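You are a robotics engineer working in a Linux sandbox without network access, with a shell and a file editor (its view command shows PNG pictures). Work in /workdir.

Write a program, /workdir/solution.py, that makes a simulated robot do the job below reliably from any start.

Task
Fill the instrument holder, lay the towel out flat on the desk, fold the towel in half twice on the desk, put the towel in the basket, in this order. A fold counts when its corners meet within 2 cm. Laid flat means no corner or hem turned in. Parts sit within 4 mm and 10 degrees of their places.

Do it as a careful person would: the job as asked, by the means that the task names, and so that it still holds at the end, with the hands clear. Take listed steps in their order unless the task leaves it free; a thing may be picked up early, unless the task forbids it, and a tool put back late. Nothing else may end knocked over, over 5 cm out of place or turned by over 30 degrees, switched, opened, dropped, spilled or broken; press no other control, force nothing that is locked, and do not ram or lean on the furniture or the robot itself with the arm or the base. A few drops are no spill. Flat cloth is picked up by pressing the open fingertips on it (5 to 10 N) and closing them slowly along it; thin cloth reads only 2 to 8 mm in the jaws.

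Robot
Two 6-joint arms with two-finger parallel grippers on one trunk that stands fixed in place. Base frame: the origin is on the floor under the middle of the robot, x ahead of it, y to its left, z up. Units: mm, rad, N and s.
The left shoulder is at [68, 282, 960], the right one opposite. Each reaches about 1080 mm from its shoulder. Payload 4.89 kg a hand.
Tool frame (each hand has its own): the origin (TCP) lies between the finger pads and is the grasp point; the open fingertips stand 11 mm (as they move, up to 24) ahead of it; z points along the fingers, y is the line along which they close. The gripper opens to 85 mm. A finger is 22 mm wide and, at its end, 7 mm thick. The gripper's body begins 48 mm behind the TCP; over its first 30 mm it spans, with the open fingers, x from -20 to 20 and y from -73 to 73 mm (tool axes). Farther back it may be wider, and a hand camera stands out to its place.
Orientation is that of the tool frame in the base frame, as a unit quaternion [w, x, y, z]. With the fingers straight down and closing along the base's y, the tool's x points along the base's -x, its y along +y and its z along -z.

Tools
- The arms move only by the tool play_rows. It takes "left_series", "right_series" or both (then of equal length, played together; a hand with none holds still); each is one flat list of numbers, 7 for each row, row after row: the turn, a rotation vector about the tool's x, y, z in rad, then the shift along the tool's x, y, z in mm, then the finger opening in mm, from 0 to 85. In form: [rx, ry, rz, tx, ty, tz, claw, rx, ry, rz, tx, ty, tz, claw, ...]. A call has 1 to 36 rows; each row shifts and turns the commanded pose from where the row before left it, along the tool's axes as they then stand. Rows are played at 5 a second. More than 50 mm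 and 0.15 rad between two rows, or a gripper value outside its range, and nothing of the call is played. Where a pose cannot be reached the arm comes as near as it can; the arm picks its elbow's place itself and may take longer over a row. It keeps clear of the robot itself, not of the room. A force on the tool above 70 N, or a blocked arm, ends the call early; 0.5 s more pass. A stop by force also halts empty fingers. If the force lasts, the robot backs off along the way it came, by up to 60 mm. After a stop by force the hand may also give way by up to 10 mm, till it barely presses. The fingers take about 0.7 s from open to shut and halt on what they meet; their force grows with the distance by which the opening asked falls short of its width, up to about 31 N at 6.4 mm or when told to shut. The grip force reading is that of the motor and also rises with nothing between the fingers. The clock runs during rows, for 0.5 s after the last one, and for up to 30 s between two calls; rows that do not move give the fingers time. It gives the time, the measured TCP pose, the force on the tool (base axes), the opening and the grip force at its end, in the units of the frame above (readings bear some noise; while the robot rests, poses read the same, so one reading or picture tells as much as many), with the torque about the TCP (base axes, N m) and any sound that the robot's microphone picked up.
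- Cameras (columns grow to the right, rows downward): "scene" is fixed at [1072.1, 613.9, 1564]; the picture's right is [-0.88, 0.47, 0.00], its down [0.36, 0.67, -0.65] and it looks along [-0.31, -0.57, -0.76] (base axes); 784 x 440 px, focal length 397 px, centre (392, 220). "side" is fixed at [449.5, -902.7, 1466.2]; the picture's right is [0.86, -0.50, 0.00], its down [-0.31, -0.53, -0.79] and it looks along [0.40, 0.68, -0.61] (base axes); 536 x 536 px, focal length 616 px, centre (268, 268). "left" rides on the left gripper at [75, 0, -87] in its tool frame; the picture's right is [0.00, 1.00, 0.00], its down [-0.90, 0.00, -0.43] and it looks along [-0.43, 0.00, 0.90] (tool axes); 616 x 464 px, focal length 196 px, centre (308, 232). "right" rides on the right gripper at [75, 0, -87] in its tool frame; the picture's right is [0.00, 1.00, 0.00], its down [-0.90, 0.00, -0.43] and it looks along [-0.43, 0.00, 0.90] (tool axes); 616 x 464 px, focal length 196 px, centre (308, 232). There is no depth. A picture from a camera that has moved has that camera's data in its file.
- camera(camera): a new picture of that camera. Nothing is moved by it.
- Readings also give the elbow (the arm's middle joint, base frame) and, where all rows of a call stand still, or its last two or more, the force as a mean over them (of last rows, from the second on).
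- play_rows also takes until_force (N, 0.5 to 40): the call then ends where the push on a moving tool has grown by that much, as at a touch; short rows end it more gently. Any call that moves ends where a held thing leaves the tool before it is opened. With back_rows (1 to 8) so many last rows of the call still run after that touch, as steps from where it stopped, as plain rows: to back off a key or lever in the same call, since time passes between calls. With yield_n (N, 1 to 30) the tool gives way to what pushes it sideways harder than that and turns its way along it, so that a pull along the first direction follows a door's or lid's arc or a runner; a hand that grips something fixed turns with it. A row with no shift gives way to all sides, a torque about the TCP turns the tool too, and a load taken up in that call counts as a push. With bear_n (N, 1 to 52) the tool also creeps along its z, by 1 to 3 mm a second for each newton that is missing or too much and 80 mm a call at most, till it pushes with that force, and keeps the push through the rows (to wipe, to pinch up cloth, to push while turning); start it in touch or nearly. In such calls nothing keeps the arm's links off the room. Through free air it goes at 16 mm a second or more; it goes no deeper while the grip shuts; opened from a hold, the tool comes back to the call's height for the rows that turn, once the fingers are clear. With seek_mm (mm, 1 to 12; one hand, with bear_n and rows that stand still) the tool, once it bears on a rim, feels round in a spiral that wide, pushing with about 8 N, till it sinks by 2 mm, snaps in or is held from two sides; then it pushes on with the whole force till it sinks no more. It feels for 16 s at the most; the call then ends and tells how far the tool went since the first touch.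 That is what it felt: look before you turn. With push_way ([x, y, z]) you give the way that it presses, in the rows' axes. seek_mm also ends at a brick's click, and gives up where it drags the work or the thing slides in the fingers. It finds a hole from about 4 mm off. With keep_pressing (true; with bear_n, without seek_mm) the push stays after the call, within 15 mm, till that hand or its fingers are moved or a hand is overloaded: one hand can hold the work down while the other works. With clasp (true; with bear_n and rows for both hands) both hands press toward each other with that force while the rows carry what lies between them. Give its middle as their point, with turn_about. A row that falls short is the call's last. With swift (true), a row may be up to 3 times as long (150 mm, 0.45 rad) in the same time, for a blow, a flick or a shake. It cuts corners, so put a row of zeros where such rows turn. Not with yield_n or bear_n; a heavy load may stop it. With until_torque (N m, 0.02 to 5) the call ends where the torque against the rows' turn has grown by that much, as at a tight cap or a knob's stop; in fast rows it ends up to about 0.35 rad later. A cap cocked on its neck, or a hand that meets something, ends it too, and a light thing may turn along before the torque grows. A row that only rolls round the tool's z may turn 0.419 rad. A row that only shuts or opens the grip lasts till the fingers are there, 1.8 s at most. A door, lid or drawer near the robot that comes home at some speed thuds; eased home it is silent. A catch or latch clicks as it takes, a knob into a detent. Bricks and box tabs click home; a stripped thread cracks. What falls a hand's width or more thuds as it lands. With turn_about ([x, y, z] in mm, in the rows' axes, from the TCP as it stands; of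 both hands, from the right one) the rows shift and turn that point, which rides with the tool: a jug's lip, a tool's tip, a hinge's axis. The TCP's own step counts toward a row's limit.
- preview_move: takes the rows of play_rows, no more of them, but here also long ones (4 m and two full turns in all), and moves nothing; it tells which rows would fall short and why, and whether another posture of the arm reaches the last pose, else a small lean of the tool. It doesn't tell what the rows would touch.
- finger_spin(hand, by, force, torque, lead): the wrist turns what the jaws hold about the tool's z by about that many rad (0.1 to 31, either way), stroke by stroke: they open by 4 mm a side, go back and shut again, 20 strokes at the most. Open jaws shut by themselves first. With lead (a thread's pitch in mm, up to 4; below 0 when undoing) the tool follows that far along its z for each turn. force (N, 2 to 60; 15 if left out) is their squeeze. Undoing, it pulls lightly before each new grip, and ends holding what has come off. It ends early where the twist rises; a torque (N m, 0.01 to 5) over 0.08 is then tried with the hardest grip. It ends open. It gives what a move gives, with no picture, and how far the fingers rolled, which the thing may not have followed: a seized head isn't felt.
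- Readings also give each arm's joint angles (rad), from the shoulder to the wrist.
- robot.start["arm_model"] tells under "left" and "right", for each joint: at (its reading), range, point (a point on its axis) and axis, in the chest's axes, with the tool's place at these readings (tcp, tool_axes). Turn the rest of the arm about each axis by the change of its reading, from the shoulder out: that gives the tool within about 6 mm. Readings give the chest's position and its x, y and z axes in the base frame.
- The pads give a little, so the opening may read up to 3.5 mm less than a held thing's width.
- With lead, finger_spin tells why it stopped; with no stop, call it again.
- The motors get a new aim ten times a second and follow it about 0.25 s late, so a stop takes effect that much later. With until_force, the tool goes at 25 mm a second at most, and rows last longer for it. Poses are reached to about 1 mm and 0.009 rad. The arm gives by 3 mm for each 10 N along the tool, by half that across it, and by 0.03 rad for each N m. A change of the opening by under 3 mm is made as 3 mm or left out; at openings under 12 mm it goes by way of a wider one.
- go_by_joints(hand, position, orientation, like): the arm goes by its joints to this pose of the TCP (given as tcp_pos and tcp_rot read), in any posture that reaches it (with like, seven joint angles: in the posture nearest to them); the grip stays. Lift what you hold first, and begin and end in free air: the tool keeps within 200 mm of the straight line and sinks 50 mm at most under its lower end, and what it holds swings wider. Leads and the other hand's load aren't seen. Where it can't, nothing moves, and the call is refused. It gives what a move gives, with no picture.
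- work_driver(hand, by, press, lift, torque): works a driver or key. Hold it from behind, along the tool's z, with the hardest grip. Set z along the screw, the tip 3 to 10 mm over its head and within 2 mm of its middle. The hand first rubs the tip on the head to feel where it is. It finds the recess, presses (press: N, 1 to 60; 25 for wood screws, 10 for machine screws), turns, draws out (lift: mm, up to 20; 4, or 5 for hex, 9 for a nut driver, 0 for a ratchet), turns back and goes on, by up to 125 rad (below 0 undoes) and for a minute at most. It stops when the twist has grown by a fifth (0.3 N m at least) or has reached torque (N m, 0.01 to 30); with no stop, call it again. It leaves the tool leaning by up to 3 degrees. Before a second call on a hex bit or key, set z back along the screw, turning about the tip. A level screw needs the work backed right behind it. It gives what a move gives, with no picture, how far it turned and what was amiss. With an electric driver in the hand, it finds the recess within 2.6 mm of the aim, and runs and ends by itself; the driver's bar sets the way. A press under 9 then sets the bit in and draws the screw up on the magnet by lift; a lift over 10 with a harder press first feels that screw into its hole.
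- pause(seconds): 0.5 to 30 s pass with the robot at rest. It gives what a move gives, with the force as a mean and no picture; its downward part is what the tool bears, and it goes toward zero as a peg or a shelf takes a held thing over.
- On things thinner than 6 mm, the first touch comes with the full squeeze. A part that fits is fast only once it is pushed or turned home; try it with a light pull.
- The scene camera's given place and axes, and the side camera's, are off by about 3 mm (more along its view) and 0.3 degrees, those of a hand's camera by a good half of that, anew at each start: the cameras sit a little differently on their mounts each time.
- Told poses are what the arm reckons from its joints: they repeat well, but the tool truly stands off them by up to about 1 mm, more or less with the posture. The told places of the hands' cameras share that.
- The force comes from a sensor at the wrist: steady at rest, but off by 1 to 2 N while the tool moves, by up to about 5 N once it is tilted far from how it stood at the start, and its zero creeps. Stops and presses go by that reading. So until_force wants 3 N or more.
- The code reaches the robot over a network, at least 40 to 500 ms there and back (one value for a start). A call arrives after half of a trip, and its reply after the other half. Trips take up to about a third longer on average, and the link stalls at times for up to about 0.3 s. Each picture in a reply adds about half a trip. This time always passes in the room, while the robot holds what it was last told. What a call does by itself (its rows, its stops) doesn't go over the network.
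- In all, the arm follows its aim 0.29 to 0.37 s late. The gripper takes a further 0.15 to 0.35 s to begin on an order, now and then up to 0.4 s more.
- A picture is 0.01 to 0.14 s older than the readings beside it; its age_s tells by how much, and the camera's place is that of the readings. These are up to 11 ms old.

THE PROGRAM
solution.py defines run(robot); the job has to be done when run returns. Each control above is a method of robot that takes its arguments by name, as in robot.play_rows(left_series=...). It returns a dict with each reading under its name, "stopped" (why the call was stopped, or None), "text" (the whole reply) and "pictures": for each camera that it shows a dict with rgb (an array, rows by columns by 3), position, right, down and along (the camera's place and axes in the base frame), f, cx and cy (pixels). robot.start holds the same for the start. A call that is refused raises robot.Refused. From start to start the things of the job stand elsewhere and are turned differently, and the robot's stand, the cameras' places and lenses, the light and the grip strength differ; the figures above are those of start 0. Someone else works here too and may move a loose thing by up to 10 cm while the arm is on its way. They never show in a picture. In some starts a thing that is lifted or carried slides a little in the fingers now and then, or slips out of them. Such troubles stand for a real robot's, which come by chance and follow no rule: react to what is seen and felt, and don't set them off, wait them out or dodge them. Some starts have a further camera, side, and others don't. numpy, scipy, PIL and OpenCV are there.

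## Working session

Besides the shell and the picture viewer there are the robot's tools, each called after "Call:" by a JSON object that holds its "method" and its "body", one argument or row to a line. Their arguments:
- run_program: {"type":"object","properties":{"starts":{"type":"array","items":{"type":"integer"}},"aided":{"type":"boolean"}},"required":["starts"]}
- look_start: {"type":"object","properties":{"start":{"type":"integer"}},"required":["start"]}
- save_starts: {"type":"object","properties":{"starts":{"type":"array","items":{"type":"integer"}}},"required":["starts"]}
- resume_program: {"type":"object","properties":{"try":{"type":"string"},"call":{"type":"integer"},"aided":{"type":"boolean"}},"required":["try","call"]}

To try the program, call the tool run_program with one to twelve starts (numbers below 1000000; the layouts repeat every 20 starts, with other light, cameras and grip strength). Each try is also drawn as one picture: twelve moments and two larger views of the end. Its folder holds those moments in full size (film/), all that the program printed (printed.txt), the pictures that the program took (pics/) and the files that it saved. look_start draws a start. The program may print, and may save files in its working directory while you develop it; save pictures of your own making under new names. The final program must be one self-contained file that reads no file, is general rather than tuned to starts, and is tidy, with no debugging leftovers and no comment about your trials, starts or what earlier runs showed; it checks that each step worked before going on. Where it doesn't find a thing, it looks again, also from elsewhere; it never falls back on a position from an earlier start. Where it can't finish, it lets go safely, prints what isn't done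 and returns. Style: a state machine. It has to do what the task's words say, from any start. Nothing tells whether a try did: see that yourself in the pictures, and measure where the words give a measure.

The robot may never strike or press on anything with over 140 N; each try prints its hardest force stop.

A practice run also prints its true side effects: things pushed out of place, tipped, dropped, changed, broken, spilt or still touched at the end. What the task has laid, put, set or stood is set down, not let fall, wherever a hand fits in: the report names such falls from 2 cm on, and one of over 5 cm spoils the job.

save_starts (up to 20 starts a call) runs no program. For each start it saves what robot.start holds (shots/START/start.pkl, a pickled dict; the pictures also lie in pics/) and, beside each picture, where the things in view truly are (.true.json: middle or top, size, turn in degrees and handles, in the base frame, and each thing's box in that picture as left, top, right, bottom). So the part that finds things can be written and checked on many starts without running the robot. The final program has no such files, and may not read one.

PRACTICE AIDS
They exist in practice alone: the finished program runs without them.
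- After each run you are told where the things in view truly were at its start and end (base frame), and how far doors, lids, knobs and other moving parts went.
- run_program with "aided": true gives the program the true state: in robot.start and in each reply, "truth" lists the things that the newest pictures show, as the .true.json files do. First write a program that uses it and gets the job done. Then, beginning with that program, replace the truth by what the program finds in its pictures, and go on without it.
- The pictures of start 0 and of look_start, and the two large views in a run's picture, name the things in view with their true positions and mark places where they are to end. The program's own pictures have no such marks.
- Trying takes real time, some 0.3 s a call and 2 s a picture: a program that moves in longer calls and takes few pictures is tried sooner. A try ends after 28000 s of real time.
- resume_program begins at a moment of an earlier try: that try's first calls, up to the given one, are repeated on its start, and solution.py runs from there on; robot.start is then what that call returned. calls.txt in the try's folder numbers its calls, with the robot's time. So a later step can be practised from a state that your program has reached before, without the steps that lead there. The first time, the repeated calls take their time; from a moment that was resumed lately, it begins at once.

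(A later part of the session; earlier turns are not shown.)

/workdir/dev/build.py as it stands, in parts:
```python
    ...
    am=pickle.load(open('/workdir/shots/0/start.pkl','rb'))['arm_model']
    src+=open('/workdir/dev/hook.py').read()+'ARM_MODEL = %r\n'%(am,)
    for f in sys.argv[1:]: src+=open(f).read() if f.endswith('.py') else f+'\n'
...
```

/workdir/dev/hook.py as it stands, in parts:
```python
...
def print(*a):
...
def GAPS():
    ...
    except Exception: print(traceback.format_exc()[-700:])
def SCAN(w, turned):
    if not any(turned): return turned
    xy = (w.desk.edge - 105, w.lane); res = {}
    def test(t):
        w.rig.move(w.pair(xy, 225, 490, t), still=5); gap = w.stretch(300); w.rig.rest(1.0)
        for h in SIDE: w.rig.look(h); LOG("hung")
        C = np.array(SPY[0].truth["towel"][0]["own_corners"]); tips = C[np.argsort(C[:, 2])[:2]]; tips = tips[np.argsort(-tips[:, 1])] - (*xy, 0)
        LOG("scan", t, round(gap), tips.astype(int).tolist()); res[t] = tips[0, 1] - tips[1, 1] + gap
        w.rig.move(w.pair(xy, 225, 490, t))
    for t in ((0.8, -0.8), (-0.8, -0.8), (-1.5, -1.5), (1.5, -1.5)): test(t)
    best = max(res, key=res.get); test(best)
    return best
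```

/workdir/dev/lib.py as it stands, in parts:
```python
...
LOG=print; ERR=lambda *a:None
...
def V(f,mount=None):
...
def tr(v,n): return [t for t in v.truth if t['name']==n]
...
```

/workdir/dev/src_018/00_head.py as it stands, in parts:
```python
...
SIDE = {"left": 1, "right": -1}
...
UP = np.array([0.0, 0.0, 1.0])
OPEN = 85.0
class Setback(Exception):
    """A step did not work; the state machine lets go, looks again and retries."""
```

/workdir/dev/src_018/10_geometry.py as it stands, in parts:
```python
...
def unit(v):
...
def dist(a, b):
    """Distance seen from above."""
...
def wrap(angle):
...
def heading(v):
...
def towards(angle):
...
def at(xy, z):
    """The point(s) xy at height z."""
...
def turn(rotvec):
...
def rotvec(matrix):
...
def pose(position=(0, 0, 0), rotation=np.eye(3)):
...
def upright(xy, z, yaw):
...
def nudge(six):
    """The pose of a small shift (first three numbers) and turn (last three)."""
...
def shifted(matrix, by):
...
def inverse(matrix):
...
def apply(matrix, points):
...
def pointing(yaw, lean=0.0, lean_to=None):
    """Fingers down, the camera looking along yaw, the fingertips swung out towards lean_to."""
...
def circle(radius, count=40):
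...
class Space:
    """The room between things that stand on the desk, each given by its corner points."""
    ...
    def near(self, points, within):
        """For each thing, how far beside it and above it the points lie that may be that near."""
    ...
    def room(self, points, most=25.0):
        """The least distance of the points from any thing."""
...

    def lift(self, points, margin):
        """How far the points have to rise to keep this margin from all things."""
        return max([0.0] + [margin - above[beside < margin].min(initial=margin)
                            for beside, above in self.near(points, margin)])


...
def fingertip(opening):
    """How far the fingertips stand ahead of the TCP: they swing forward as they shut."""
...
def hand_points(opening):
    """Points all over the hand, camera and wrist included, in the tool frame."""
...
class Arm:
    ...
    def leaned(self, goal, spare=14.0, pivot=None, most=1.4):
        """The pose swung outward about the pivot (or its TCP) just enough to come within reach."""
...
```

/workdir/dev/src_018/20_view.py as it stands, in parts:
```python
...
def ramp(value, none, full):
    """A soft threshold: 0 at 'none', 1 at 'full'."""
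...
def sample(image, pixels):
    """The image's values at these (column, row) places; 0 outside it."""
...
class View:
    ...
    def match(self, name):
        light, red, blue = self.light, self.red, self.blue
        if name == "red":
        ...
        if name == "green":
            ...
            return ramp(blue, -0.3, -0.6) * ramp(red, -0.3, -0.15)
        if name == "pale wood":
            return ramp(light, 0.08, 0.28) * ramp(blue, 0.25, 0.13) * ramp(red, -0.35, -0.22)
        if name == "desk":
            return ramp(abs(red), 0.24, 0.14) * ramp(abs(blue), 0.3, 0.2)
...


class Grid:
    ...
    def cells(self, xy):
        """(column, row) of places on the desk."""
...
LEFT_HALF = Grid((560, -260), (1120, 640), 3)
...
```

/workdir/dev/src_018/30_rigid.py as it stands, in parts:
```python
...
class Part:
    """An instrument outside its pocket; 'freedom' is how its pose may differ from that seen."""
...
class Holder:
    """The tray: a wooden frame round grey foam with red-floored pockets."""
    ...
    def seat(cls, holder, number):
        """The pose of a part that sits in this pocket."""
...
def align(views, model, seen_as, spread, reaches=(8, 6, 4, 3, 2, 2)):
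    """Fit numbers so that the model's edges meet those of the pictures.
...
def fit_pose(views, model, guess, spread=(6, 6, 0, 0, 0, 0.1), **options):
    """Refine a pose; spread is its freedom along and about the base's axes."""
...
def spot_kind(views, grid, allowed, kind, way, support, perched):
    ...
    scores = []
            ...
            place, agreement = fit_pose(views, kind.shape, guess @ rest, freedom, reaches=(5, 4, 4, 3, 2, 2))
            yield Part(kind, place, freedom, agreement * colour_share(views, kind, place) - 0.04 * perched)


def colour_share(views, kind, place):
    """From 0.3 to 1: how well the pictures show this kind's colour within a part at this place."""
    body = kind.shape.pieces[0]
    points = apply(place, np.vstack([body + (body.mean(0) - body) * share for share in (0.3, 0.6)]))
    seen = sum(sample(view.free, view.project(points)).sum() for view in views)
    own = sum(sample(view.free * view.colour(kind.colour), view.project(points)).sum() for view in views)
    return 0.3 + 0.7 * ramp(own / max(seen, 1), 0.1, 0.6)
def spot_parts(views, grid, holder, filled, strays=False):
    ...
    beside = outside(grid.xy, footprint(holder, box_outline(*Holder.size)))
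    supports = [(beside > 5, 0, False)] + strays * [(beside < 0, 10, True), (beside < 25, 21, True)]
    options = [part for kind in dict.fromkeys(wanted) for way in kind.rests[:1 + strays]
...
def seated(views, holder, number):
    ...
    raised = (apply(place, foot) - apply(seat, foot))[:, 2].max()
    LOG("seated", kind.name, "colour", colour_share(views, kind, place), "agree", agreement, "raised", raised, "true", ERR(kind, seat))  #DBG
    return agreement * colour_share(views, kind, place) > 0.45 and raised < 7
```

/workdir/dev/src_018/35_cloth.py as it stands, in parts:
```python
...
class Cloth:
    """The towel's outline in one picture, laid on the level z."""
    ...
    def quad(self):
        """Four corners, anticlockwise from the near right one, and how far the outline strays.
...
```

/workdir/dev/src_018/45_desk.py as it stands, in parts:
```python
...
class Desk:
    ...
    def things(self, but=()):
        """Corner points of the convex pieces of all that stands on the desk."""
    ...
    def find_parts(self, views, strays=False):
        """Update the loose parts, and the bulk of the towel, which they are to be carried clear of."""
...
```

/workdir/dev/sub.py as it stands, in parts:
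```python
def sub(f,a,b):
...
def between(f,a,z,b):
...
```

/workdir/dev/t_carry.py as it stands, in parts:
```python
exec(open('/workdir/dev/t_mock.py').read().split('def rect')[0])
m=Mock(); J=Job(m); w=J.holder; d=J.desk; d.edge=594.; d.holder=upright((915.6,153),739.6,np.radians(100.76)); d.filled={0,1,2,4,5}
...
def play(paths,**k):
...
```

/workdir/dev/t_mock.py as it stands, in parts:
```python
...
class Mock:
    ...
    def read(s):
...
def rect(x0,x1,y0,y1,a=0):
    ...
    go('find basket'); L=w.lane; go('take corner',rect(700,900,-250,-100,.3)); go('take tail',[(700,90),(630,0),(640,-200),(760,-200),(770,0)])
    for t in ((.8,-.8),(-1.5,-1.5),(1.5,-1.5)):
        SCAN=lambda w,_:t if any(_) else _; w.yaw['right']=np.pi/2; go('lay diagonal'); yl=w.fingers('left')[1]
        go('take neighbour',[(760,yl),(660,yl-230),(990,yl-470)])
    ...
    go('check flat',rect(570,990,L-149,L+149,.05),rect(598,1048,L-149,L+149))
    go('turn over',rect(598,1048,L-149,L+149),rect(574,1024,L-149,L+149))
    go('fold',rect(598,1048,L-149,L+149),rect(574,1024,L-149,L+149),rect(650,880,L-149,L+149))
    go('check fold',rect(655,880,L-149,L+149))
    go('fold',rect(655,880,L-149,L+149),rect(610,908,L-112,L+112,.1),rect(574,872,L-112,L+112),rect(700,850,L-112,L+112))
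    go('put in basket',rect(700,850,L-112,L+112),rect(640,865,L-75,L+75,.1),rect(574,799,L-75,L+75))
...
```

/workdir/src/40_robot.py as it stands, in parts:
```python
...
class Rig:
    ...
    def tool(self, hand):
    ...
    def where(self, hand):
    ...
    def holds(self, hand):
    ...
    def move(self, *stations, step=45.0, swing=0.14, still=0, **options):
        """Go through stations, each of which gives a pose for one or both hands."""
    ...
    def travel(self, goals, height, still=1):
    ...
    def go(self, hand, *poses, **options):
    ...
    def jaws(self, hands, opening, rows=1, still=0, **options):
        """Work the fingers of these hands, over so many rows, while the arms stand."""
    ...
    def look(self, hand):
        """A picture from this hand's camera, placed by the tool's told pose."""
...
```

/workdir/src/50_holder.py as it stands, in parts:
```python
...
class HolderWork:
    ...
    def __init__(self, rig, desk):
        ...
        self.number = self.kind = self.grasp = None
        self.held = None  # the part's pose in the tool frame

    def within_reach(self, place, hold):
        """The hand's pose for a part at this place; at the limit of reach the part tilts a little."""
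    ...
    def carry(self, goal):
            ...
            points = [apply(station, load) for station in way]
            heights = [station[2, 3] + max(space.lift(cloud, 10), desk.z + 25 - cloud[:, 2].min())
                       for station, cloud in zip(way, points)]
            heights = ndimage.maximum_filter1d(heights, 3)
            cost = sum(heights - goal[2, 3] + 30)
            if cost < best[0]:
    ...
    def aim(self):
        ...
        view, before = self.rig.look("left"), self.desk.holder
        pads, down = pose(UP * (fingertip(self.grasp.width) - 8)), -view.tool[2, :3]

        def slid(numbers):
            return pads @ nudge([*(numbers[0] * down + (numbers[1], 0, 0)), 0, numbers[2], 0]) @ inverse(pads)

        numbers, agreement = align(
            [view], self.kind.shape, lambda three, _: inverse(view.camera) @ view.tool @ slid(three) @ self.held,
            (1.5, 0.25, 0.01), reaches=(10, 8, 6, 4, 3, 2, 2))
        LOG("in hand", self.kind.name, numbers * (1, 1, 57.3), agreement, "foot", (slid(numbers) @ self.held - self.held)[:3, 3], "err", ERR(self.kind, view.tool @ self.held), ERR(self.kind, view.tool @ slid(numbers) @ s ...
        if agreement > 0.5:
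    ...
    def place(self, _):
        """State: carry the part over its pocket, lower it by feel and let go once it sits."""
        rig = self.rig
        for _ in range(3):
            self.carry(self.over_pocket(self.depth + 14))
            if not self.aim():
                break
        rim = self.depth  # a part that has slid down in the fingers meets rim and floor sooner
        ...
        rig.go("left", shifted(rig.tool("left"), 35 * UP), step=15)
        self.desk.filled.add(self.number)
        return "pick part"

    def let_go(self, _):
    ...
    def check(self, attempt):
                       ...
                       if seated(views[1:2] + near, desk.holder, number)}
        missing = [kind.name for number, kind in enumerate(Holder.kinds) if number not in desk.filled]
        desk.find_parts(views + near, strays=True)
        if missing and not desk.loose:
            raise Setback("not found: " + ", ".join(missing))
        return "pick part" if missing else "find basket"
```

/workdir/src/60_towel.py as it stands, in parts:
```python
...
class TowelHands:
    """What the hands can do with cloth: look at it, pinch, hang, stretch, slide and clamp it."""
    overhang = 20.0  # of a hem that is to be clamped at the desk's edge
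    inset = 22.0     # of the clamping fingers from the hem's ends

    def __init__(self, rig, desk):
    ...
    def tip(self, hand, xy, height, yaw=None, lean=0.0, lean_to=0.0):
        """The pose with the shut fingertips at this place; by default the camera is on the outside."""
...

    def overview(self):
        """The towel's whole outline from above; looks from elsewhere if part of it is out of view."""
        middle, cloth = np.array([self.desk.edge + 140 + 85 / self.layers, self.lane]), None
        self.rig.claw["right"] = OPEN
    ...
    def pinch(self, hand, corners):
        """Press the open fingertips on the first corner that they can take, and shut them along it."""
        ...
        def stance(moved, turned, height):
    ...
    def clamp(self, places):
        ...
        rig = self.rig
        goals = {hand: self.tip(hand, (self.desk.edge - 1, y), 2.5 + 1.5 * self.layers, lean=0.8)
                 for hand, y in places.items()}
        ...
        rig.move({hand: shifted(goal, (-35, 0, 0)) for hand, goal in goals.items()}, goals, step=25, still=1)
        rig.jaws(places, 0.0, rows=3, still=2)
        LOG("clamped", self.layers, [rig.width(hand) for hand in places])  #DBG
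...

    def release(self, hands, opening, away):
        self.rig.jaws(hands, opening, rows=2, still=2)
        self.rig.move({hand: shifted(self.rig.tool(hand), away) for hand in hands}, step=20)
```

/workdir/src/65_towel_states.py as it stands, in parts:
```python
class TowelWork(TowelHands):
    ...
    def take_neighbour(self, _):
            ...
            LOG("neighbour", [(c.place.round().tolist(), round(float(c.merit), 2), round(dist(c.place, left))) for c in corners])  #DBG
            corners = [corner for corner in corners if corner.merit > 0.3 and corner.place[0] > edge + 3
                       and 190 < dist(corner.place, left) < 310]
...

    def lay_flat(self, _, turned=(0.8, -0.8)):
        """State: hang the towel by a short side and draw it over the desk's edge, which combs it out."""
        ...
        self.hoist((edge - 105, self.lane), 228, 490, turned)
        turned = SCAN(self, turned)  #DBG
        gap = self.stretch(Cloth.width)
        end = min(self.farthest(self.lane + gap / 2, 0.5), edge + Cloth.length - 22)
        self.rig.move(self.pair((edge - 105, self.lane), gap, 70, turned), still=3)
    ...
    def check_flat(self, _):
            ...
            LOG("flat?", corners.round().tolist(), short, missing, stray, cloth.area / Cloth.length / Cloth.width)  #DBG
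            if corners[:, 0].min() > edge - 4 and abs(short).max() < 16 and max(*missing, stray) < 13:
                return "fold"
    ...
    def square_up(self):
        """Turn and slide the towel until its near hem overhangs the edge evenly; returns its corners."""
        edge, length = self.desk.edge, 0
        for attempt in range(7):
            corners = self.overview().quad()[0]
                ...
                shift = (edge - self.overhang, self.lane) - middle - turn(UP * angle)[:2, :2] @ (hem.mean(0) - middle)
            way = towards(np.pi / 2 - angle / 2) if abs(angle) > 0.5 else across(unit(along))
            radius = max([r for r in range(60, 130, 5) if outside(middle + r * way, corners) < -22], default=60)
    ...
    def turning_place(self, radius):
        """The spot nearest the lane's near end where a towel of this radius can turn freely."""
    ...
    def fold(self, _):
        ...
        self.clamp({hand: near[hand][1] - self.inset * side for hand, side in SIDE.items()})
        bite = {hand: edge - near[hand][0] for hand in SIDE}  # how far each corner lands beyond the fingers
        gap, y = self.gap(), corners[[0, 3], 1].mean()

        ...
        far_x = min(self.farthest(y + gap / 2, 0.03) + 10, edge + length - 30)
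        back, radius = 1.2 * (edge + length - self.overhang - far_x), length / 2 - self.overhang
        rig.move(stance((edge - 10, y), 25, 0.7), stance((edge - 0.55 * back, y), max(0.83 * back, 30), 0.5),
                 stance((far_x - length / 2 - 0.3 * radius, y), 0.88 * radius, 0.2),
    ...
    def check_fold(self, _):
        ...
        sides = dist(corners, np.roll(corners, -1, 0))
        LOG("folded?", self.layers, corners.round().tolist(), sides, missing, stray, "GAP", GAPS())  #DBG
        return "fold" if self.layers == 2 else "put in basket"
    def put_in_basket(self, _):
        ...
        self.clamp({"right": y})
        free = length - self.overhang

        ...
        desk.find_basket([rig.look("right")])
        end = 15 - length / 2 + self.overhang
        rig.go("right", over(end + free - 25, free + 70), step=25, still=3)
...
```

```bash
cd /workdir
cp -r src dev/src_020; cat dev/sub.py; cat > dev/t_aim.py <<'E'
exec(open('/workdir/dev/lib.py').read())
import re
K={k.name:k for k in Holder.kinds}; R={}
for d in sorted(glob.glob('/workdir/runs/020_start*')):
    last=None; seen=set()
    for l in open(d+'/log.txt'):
        m=re.search(r'snap (\S+)',l)
        if m: last=m.group(1)
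        m=re.match(r'in hand ([a-z ]+) \[',l)
        if m and m.group(1) not in seen:
            seen.add(m.group(1)); kind=K[m.group(1)]; v=V(f'{d}/{last}.pkl')
            ts=tr(v,kind.name)
            if not ts: continue
            t=min(ts,key=lambda t:np.linalg.norm(t['centre']-v.tool[:3,3]))
            if t['tilt']>2.5: continue
            T=max((upright(t['centre'],t['foot_top_z'][0],np.radians(t['yaw'])+yaw) for yaw in (0,np.pi)),key=lambda T:fit_pose([v],kind.shape,T,(.5,.5,.5,0,0,0),reaches=(3,2))[1])
            for s in ((0,0),(5,0),(9,0),(0,4),(0,-4),(6,3)):
                held=pose((-s[1],0,0))@inverse(v.tool)@shifted(T,s[0]*UP); pads=pose(UP*10); down=-v.tool[2,:3]
                def slid(n): return pads @ nudge([*(n[0] * down + (n[1], 0, 0)), 0, n[2], 0]) @ inverse(pads)
                fits=[]
                for g in itertools.product((0,5,10),(0,4,-4),(0,)):
                    n,a=align([v],kind.shape,lambda n,_:inverse(v.camera)@v.tool@slid(n+g)@held,(1.5,.25,.01),reaches=(10,8,6,4,3,2,2))
                    fits.append((a-0.012*g[0]-0.04*abs(g[1]),*(n+g)[:2]-s))
                R.setdefault((kind.name,s),[]).append((*fits[0][1:],*max(fits)[1:]))
for k,r in sorted(R.items()): r=abs(np.array(r)); print(k,'single z,x p50/max',np.median(r[:,:2],0),r[:,:2].max(0),'multi',np.median(r[:,2:],0),r[:,2:].max(0))
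E
time python3 dev/t_aim.py
```

```text
def sub(f,a,b):
    f='/workdir/'+f; s=open(f).read(); assert s.count(a)==1,(f,a,s.count(a)); open(f,'w').write(s.replace(a,b))
def between(f,a,z,b):
    f='/workdir/'+f; s=open(f).read(); assert s.count(a)==1,(f,a,s.count(a)); i=s.index(a); j=s.index(z,i+1) if z else len(s); open(f,'w').write(s[:i]+b+s[j:])
('cowbell', (0, -4)) single z,x p50/max [3.42 3.85] [4.61 3.92] multi [0.7  0.12] [6.07 3.89]
('cowbell', (0, 0)) single z,x p50/max [0.67 0.1 ] [3.14 0.32] multi [0.67 0.1 ] [5.89 0.24]
('cowbell', (0, 4)) single z,x p50/max [2.99 3.89] [4.97 4.05] multi [0.72 0.15] [5.33 4.05]
('cowbell', (5, 0)) single z,x p50/max [1.07 0.08] [4.94 0.27] multi [0.96 0.1 ] [5.99 0.33]
('cowbell', (6, 3)) single z,x p50/max [2.32 2.79] [8.77 3.08] multi [1.96 2.75] [4.71 2.96]
('cowbell', (9, 0)) single z,x p50/max [4.09 0.2 ] [9.34 0.33] multi [0.92 0.11] [3.62 0.33]
('hand bell', (0, -4)) single z,x p50/max [2.14 3.95] [3.47 4.02] multi [1.95 3.92] [3.93 4.02]
('hand bell', (0, 0)) single z,x p50/max [0.81 0.03] [1.61 0.1 ] multi [1.   0.03] [3.37 3.9 ]
('hand bell', (0, 4)) single z,x p50/max [2.1  3.92] [4.21 4.03] multi [0.99 0.03] [11.88  3.97]
('hand bell', (5, 0)) single z,x p50/max [2.44 0.1 ] [5.65 0.17] multi [1.21 0.05] [4.87 4.03]
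('hand bell', (6, 3)) single z,x p50/max [5.93 3.  ] [9.   3.08] multi [3.14 1.11] [4.92 2.96]
('hand bell', (9, 0)) single z,x p50/max [8.5  0.06] [11.67  0.16] multi [1.97 0.11] [7.96 4.11]
('pitch pipe', (0, -4)) single z,x p50/max [2.57 3.9 ] [3.82 3.99] multi [0.63 0.06] [2.73 3.9 ]
('pitch pipe', (0, 0)) single z,x p50/max [0.61 0.06] [1.22 0.2 ] multi [0.61 0.06] [1.22 0.2 ]
('pitch pipe', (0, 4)) single z,x p50/max [3.12 3.88] [4.15 3.93] multi [0.71 0.07] [5.46 3.91]
('pitch pipe', (5, 0)) single z,x p50/max [0.69 0.15] [2.99 0.33] multi [0.69 0.15] [2.99 0.33]
('pitch pipe', (6, 3)) single z,x p50/max [2.82 2.89] [7.98 3.08] multi [1.94 1.05] [4.08 2.78]
('pitch pipe', (9, 0)) single z,x p50/max [4.2 0.2] [9.6  0.38] multi [0.76 0.12] [2.56 0.3 ]
('tone block', (0, -4)) single z,x p50/max [2.16 3.94] [3.49 4.09] multi [0.75 0.14] [2.3  3.95]
('tone block', (0, 0)) single z,x p50/max [0.53 0.11] [1.68 0.19] multi [0.53 0.11] [1.68 0.19]
('tone block', (0, 4)) single z,x p50/max [1.77 3.93] [3.13 3.99] multi [0.7  0.16] [3.13 3.92]
('tone block', (5, 0)) single z,x p50/max [2.41 0.09] [5.05 0.28] multi [0.92 0.12] [5.05 0.28]
('tone block', (6, 3)) single z,x p50/max [5.18 2.97] [6.87 3.05] multi [1.93 2.78] [5.81 2.98]
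('tone block', (9, 0)) single z,x p50/max [7.65 0.05] [8.91 0.16] multi [0.87 0.1 ] [4.11 0.27]
('tube shaker', (0, -4)) single z,x p50/max [2.29 3.9 ] [3.82 3.99] multi [1.02 0.08] [2.58 3.94]
('tube shaker', (0, 0)) single z,x p50/max [0.98 0.06] [1.68 0.15] multi [0.98 0.06] [1.68 0.15]
('tube shaker', (0, 4)) single z,x p50/max [3.11 3.9 ] [4.25 3.96] multi [1.02 0.08] [1.65 3.96]
('tube shaker', (5, 0)) single z,x p50/max [1.34 0.13] [6.31 0.29] multi [1.04 0.11] [2.06 0.29]
('tube shaker', (6, 3)) single z,x p50/max [3.43 2.89] [6.26 2.99] multi [0.71 1.02] [5.12 2.95]
('tube shaker', (9, 0)) single z,x p50/max [7.01 0.03] [9.58 0.13] multi [1.05 0.08] [1.87 0.26]
real	0m27.148s
user	0m27.076s
sys	0m0.144s
```

```bash
cd /workdir; cat > dev/ed.py <<'E'
from sub import *
H='src/50_holder.py'
between(H,'        numbers, agreement = align(\n','        LOG("in hand"','''        def fit(guess):
            found, agreement = align(
                [view], self.kind.shape, lambda three, _: in_camera @ slid(three + guess) @ self.held,
                (1.5, 0.25, 0.01), reaches=(10, 8, 6, 4, 3, 2, 2))
            return agreement - 0.012 * guess[0] - 0.04 * abs(guess[1]), tuple(found + guess)

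        agreement, numbers = fit((0, 0, 0))
        if agreement < 0.66:
            agreement, numbers = max(map(fit, itertools.product((0, 5, 10), (0, 4, -4), (0,))))
''')
sub(H,'numbers * (1, 1, 57.3)','np.multiply(numbers, (1, 1, 57.3))')
sub(H,'''-view.tool[2, :3]
''','''-view.tool[2, :3]
        in_camera = inverse(view.camera) @ view.tool
''')
sub(H,'space.lift(cloud, 10), desk.z + 25','space.lift(cloud, 10, 17), desk.z + 25')
sub(H,'goal[2, 3] + 30)','goal[2, 3] + 20)')
between('src/10_geometry.py','    def lift(self','\n\n# ---','''    def lift(self, points, margin, clearance):
        """How far the points have to rise to clear all things that come within the margin."""
        return max([0.0] + [clearance - above[beside < margin].min(initial=clearance)
                            for beside, above in self.near(points, clearance)])
''')
sub(H,'''        self.held = None  # the part's pose in the tool frame
''','''        self.held = None   # the part's pose in the tool frame
        self.felt = set()  # numbers of the parts that were felt to stand on their pocket's floor
''')
sub(H,'''        self.desk.filled.add(self.number)
        return "pick part"
''','''        if above < 2.5:
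            self.felt.add(self.number)
        if not self.is_home(self.number):
            raise Setback("the %s rests on the rim of its pocket" % self.kind.name)
        self.desk.filled.add(self.number)
        return "pick part"

    def is_home(self, number):
        """Unless it is known, touch the part's top to tell; a part that stands proud is eased in."""
        if number in self.felt:
            return True
        rig, space, hand = self.rig, Space(self.desk.things()), hand_points(0)
        top = apply(Holder.seat(self.desk.holder, number), UP * Holder.kinds[number].shape.height)
        options = [self.arm.leaned(pose(top + fingertip(0) * UP, pointing(yaw)), 8, pivot=top)
                   for yaw in np.arange(-2.4, 1.7, 0.4)]
        goal = max(options, key=lambda option: space.room(apply(option, hand[hand[:, 2] < 0]), 15)
                   - np.linalg.norm(rotvec(inverse(option) @ rig.tool("left"))))
        goal = shifted(goal, (top[2] - apply(goal, hand)[:, 2].min()) * UP)
        rig.claw["left"] = 0.0
        rig.travel({"left": shifted(goal, 18 * UP)}, self.desk.z + 140)
        rig.go("left", shifted(goal, -4 * UP), step=3, until_force=4)
        LOG("proud", number, rig.where("left")[2] - goal[2, 3], "room", space.room(apply(goal, hand[hand[:, 2] < 0])))  #DBG
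        if rig.where("left")[2] - goal[2, 3] > 3:
            rig.go("left", *(shifted(rig.tool("left"), at(aside, 0.0)) for aside in [*circle(4, 12), (0, 0)]),
                   still=5, bear_n=5)
            LOG("proud after easing", number, rig.where("left")[2] - goal[2, 3])  #DBG
        if rig.where("left")[2] - goal[2, 3] <= 3:
            self.felt.add(number)
        rig.go("left", shifted(goal, 35 * UP), step=15)
        return number in self.felt
''')
sub(H,'''        rig = self.rig
        if rig.holds("left"):
''','''        rig = self.rig
        if rig.claw["left"] == 0:  # a part that got away may have knocked the others
            self.felt.clear()
        if rig.holds("left"):
''')
between(H,'''        missing = [kind.name''','''        if missing and''','''        desk.find_parts(views + near, strays=True)
        if len(desk.filled) == len(Holder.kinds):
            desk.filled = set(filter(self.is_home, desk.filled))
            desk.find_parts(views + near, strays=True)
        missing = [kind.name for number, kind in enumerate(Holder.kinds) if number not in desk.filled]
''')
R='src/30_rigid.py'
sub(R,'''def colour_share(views, kind, place):
    """From 0.3 to 1: how well the pictures show this kind's colour within a part at this place."""
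''','''def colour_share(views, kind, place, on_foam):
    """From 0.3 to 1: how well the pictures show this kind's colour within a part at this place."""
    colour = "wood" if on_foam and kind.colour == "pale wood" else kind.colour
''')
sub(R,'view.free * view.colour(kind.colour)','view.free * view.colour(colour)')
sub(R,'''            yield Part(kind, place, freedom, agreement * colour_share(views, kind, place) - 0.04 * perched)
''','''            score = agreement * colour_share(views, kind, place, perched) - 0.04 * perched
            yield Part(kind, place, freedom, score)
''')
sub(R,'"colour", colour_share(views, kind, place)','"colour", colour_share(views, kind, place, True)')
sub(R,'return agreement * colour_share(views, kind, place)','return agreement * colour_share(views, kind, place, True)')
sub(R,'''    supports = [(beside > 5, 0, False)]''','''    wood = ndimage.uniform_filter(grid.colour(views, "desk", holder[2, 3]), int(150 / grid.step))
    on_desk = (beside > 5) & (wood > 0.3)  # the card has pictures of the parts, on white
    supports = [(on_desk, 0, False)]''')
sub('src/20_view.py','''        if name == "pale wood":
            return ramp(light, 0.08, 0.28) * ramp(blue, 0.25, 0.13) * ramp(red, -0.35, -0.22)
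''','''        if name == "wood":
            return ramp(blue, 0.25, 0.13) * ramp(red, -0.35, -0.22)
        if name == "pale wood":
            return ramp(light, 0.08, 0.28) * self.colour("wood")
''')
E
cd dev; python3 ed.py; cat > t1.py <<'E'
exec(open('/workdir/dev/lib.py').read())
for d in sorted(glob.glob('/workdir/runs/020_start*')+glob.glob('/workdir/runs/019_start*')):
    vs=[V(d+'/s%03d_left.pkl'%n) for n in (1,2,3)]; g=LEFT_HALF
    wood=ndimage.uniform_filter(g.colour(vs,'desk',740),50)
    ts=[t for v in vs for t in v.truth if t['name'] in [k.name for k in Holder.kinds]]
    card=[t for v in vs for t in v.truth if t['name']=='leaflet'][0]['centre']
    m=(g.xy[...,0]>1080)&(abs(g.xy[...,1]-card[1])<160)
    print(d[-2:],'%.2f %.2f %d |'%(min(sample(wood,[g.cells(t['centre'])])[0] for t in ts),wood[m].max(),max(t['centre'][0] for t in ts)),end=' ')
E
python3 t1.py
```

```text
20 0.69 0.53 863 | 21 0.60 0.41 786 | 22 0.55 0.50 736 | 24 0.72 0.53 808 | 25 0.75 0.51 973 | 27 0.78 0.52 822 | 29 0.81 0.54 934 | 31 0.73 0.50 906 | 32 0.71 0.60 826 | 33 0.77 0.61 892 | 34 0.83 0.55 805 | 38 0.71 0.59 798 | 23 0.69 0.56 862 | 28 0.77 0.61 817 | 35 0.76 0.55 782 | 36 0.62 0.56 740 | 37 0.84 0.49 876 | 39 0.80 0.41 896 | 40 0.70 0.52 863 | 41 0.58 0.40 786 | 42 0.55 0.52 736 | 44 0.76 0.54 808 | 45 0.74 0.52 973 | 47 0.76 0.52 822 | 
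```

```bash
cd /workdir/dev; cat > t1.py <<'E'
exec(open('/workdir/dev/lib.py').read())
import re
for d in sorted(glob.glob('/workdir/runs/020_start*')+glob.glob('/workdir/runs/019_start*')):
    vs=[V(d+'/s%03d_left.pkl'%n) for n in (1,2,3)]; g=LEFT_HALF
    w=g.colour(vs,'white',740)*(g.xy[...,0]>700)
    k=np.ones((1,45)); side=np.minimum(cv2.filter2D(w,-1,k/45,anchor=(0,0)),cv2.filter2D(w,-1,k/45,anchor=(44,0)))
    row=ndimage.uniform_filter(w,(5,80))
    ts=[t for v in vs for t in v.truth if t['name'] in [k.name for k in Holder.kinds]]
    F=[(float(m.group(1)),np.array(m.group(2).split(),float)) for m in re.finditer(r'option [a-z ]+ ([\d.]+) \[(1[01]\d\d.*?)\]',open(d+'/log.txt').read())]
    print(d[-2:],'%.2f'%(max(sample(row,[g.cells(t['centre'])])[0] for t in ts)),sorted({(s,int(p[0]),round(float(sample(row,[g.cells(p)])[0]),2)) for s,p in F})[-3:],end=' |')
E
python3 t1.py
```

```text
20 0.08 [(0.51, 1084, 0.97), (0.54, 1083, 0.97), (0.57, 1081, 0.97)] |21 0.08 [(0.48, 1079, 0.68), (0.51, 1082, 0.61), (0.7, 1101, 0.48)] |22 0.12 [(0.51, 1089, 0.74)] |24 0.00 [(0.48, 1076, 0.95), (0.52, 1073, 0.94), (0.62, 1106, 0.8)] |25 0.11 [(0.47, 1076, 0.95), (0.47, 1093, 0.79), (0.48, 1094, 0.77)] |27 0.23 [(0.52, 1106, 0.68), (0.55, 1110, 0.68)] |29 0.00 [(0.51, 1042, 0.77), (0.53, 1045, 0.81), (0.55, 1045, 0.81)] |31 0.12 [(0.58, 1095, 0.72), (0.59, 1095, 0.73)] |32 0.09 [] |33 0.10 [] |34 0.06 [(0.46, 1107, 0.68), (0.74, 1008, 0.0), (0.78, 1009, 0.0)] |38 0.10 [] |23 0.08 [(0.53, 1090, 0.94), (0.54, 1089, 0.95)] |28 0.11 [] |35 0.09 [(0.46, 1083, 0.95), (0.5, 1089, 0.91)] |36 0.01 [(0.45, 1094, 0.72), (0.46, 1094, 0.73), (0.54, 1073, 0.97)] |37 0.15 [(0.47, 1093, 0.78), (0.58, 1095, 0.7), (0.59, 1098, 0.65)] |39 0.04 [(0.48, 1057, 0.86), (0.49, 1056, 0.86)] |40 0.10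 [(0.5, 1082, 0.98), (0.5, 1083, 0.98), (0.53, 1084, 0.98)] |41 0.13 [(0.58, 1102, 0.5), (0.58, 1103, 0.5)] |42 0.11 [(0.58, 1088, 0.71), (0.59, 1061, 0.9), (0.61, 1087, 0.73)] |44 0.00 [(0.47, 1072, 0.9), (0.54, 1109, 0.77)] |45 0.11 [(0.46, 1101, 0.63), (0.52, 1093, 0.65), (0.52, 1095, 0.65)] |47 0.25 [(0.53, 1099, 0.67), (0.53, 1109, 0.68)] |
```

```bash
cd /workdir; cat > dev/ed.py <<'E'
from sub import *
R='src/30_rigid.py'
between(R,'    wood = ndimage.uniform_filter(','    supports = ','''    paper = ndimage.uniform_filter(grid.colour(views, "white", holder[2, 3]), (5, 80))
    on_desk = (beside > 5) & (paper < 0.4)  # the white card bears pictures of the parts
''')
T='src/60_towel.py'
sub(T,'''    overhang = 20.0  # of a hem that is to be clamped at the desk's edge
    inset = 22.0     # of the clamping fingers from the hem's ends
''','''    overhangs = {1: 14.0, 2: 16.0, 4: 19.0}  # of a hem of so many layers that is to be clamped
    inset = 22.0                             # of the clamping fingers from the hem's ends
''')
sub(T,'''    def overview(self):''','''    def overview(self, x=None):''')
sub(T,'np.array([self.desk.edge + 140 + 85 / self.layers, self.lane])','np.array([x or self.desk.edge + 140 + 85 / self.layers, self.lane])')
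sub(T,'2.5 + 1.5 * self.layers, lean=0.8)','2.5 + 1.5 * self.layers, lean=1.05)')
sub(T,'''rig.jaws(places, 0.0, rows=3, still=2)''','''rig.jaws(places, 0.0, rows=2, still=1)''')
between(T,'    def release(self',None,'''    def release(self, hands, opening, away):
        """Open a little, so that the cloth tips the way the hands leave; then open wide."""
        rig = self.rig
        rig.jaws(hands, opening, still=1)
        rig.play({hand: [(shifted(rig.tool(hand), np.multiply(away, share)), min(opening + more, OPEN))
                         for share, more in ((0.2, 0), (0.35, 12), (0.45, 24), (0.55, 36), (0.75, 36), (1, 36))]
                  for hand in hands})
''')
S='src/65_towel_states.py'
sub(S,'''        turned = SCAN(self, turned)  #DBG
''','')
sub(S,'edge + Cloth.length - 22)','edge + Cloth.length - 16)')
between(S,'''            corners = [corner for corner in corners if corner.merit > 0.3''','    def lay_flat','''            next_to = [corner for corner in corners if corner.merit > 0.3 and corner.place[0] > edge + 3
                       and 190 < dist(corner.place, left) < 310]
            if next_to:
                self.pinch("right", next_to)
                return "lay flat"
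            rig.go("left", shifted(rig.tool("left"), (15, 0, 45)), step=15, still=1)
        self.holding = "right"  # the left hand seems to hold no true corner
        self.pinch("right", [corner for corner in corners if dist(corner.place, left) > 250])
        return "take tail"

''')
between(S,'''        edge, length = self.desk.edge, 0
''','''            way = towards(np.pi / 2 - angle / 2)''','''        goal = np.array([self.desk.edge - self.overhangs[self.layers], self.lane])
        for attempt in range(7):
            corners = self.overview(goal[0] + 10).quad()[0]
            middle, sides = corners.mean(0), np.roll(corners, -1, 0) - corners
            LOG("square", corners.round().tolist(), GAPS())  #DBG
            along = max(sides[0] - sides[2], sides[1] - sides[3], key=np.linalg.norm)
            angle, hem = (0.6 - heading(along)) % np.pi - 0.6, corners[[3, 0]]
            if abs(angle) > 0.5:
                shift = self.turning_place(dist(corners, middle).max()) - middle
            elif abs(hem[:, 0] - goal[0]).max() < 3 + attempt / 2 and abs(middle[1] - goal[1]) < 30:
                return corners
            else:
                angle, middle = wrap(np.pi / 2 - heading(hem[0] - hem[1])), hem.mean(0) + 80 * unit(along)
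                shift = goal - middle - turn(UP * angle)[:2, :2] @ (hem.mean(0) - middle)
''')
sub(S,'abs(short).max() < 16 and max(*missing, stray) < 13:','abs(short).max() < 16 and missing.max() < 8 and stray < 13:')
sub(S,'''        bite = {hand: edge - near[hand][0] for hand in SIDE}  # how far each corner lands beyond the fingers
''','''        bite = {hand: edge + 3 - near[hand][0] for hand in SIDE}  # how far each corner lands beyond the fingers
''')
sub(S,'''        back, radius = 1.2 * (edge + length - self.overhang - far_x), length / 2 - self.overhang
        rig.move(stance((edge - 10, y), 25, 0.7), stance((edge - 0.55 * back, y), max(0.83 * back, 30), 0.5),''','''        back, radius = 1.2 * (edge + length - 18 - far_x), length / 2 - 18
        rig.move(stance((edge - 10, y), 25, 0.9), stance((edge - 0.55 * back, y), max(0.83 * back, 30), 0.6),''')
sub(S,'free = length - self.overhang','free = length - self.overhangs[4]')
sub(S,'end = 15 - length / 2 + self.overhang','end = 35 - length / 2')
sub(S,'''        LOG("folded?", self.layers''','''        CLOSE(self, corners)  #DBG
        LOG("folded?", self.layers''')
between('dev/hook.py','def SCAN',None,'''def CLOSE(w, corners):
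    w.rig.claw.update(left=OPEN, right=OPEN)
    w.rig.travel({h: w.tip(h, corners[i] + (-10, 0), 110) for h, i in (("left", 2), ("right", 1))}, 0)
    for h in SIDE: w.rig.look(h); LOG("close")
''')
sub('dev/t_mock.py','''    for t in ((.8,-.8),(-1.5,-1.5),(1.5,-1.5)):
        SCAN=lambda w,_:t if any(_) else _;''','''    for t in (0,):
        CLOSE=lambda *a:0;''')
sub('dev/t_mock.py',"go('turn over',rect(598,1048,L-149,L+149),rect(574,","go('turn over',rect(598,1048,L-149,L+149),rect(579,")
sub('dev/t_mock.py',"rect(574,1024,L-149,L+149),rect(650","rect(579,1024,L-149,L+149),rect(650")
sub('dev/t_mock.py',"rect(574,872","rect(577,872")
E
cd dev; python3 ed.py; cat >> t_mock.py <<'E'
    m.t=0; d.filled={0,1,2,3,4,5}; J.holder.is_home(1); print('home',m.t)
E
python3 t_mock.py; python3 build.py 'LIMIT = 1150'
```

```text
find basket -> take corner 5 s lean [0 0] roll [0.   0.25] near 475
take corner -> take tail 13 s lean [0. 0.] roll [1.37 2.59] near 176
take tail -> lay diagonal 29 s lean [0.  0.6] roll [1.65 2.58] near 144
lay diagonal -> take neighbour 25 s lean [0.  0.1] roll [1.34 1.8 ] near 201
take neighbour -> lay flat 13 s lean [0.   0.08] roll [0.   1.64] near 96
lay flat -> check flat 23 s lean [0.48 0.06] roll [1.32 0.88] near 81
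check flat -> fold 17 s lean [0.58 0.2 ] roll [1.37 1.67] near 137
turn over -> check flat 43 s lean [1.05 1.05] roll [1.37 1.7 ] near 69
fold -> check fold 35 s lean [1.05 1.05] roll [1.37 1.7 ] near 99
check fold -> fold 3 s lean [0.14 0.  ] roll [1.37 1.61] near 108
fold -> check fold 49 s lean [1.05 1.05] roll [1.99 2.39] near 24
put in basket -> check basket 56 s lean [0.25 1.05] roll [1.94 2.35] near 24
check basket -> done 3 s lean [0.   0.45] roll [0.  1.9] near 416
Gave up at 'x'. Not done: fill the holder; lay the towel flat and fold it twice; put the towel in the basket.
give up -> None 24 s lean [0.  0.1] roll [1.65 1.74] near 246
recover towel -> find basket 6 s lean [0. 0.] roll [1.65 1.44] near 376
home 7.400000000000002
find basket -> take corner 5 s lean [0 0] roll [0.   0.25] near 475
take corner -> take tail 13 s lean [0. 0.] roll [1.51 2.57] near 176
take tail -> lay diagonal 29 s lean [0.  0.6] roll [1.76 2.56] near 144
lay diagonal -> take neighbour 25 s lean [0.   0.12] roll [1.4 1.7] near 201
take neighbour -> lay flat 13 s lean [0.  0.1] roll [0.   1.58] near 96
lay flat -> check flat 23 s lean [0.48 0.26] roll [1.39 0.73] near 81
check flat -> fold 17 s lean [0.58 0.36] roll [1.51 1.56] near 137
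turn over -> check flat 43 s lean [1.05 1.05] roll [1.51 1.54] near 69
fold -> check fold 35 s lean [1.05 1.05] roll [1.51 1.54] near 99
check fold -> fold 3 s lean [0. 0.] roll [1.51 1.5 ] near 99
fold -> check fold 49 s lean [1.05 1.05] roll [2.08 2.29] near 24
put in basket -> check basket 57 s lean [0.2  1.05] roll [2.02 2.23] near 24
check basket -> done 3 s lean [0.   0.45] roll [0.   1.81] near 457
Gave up at 'x'. Not done: fill the holder; lay the towel flat and fold it twice; put the towel in the basket.
give up -> None 24 s lean [0.  0.2] roll [1.76 1.67] near 280
recover towel -> find basket 6 s lean [0. 0.] roll [1.76 1.32] near 347
home 7.000000000000002
1851 lines
```

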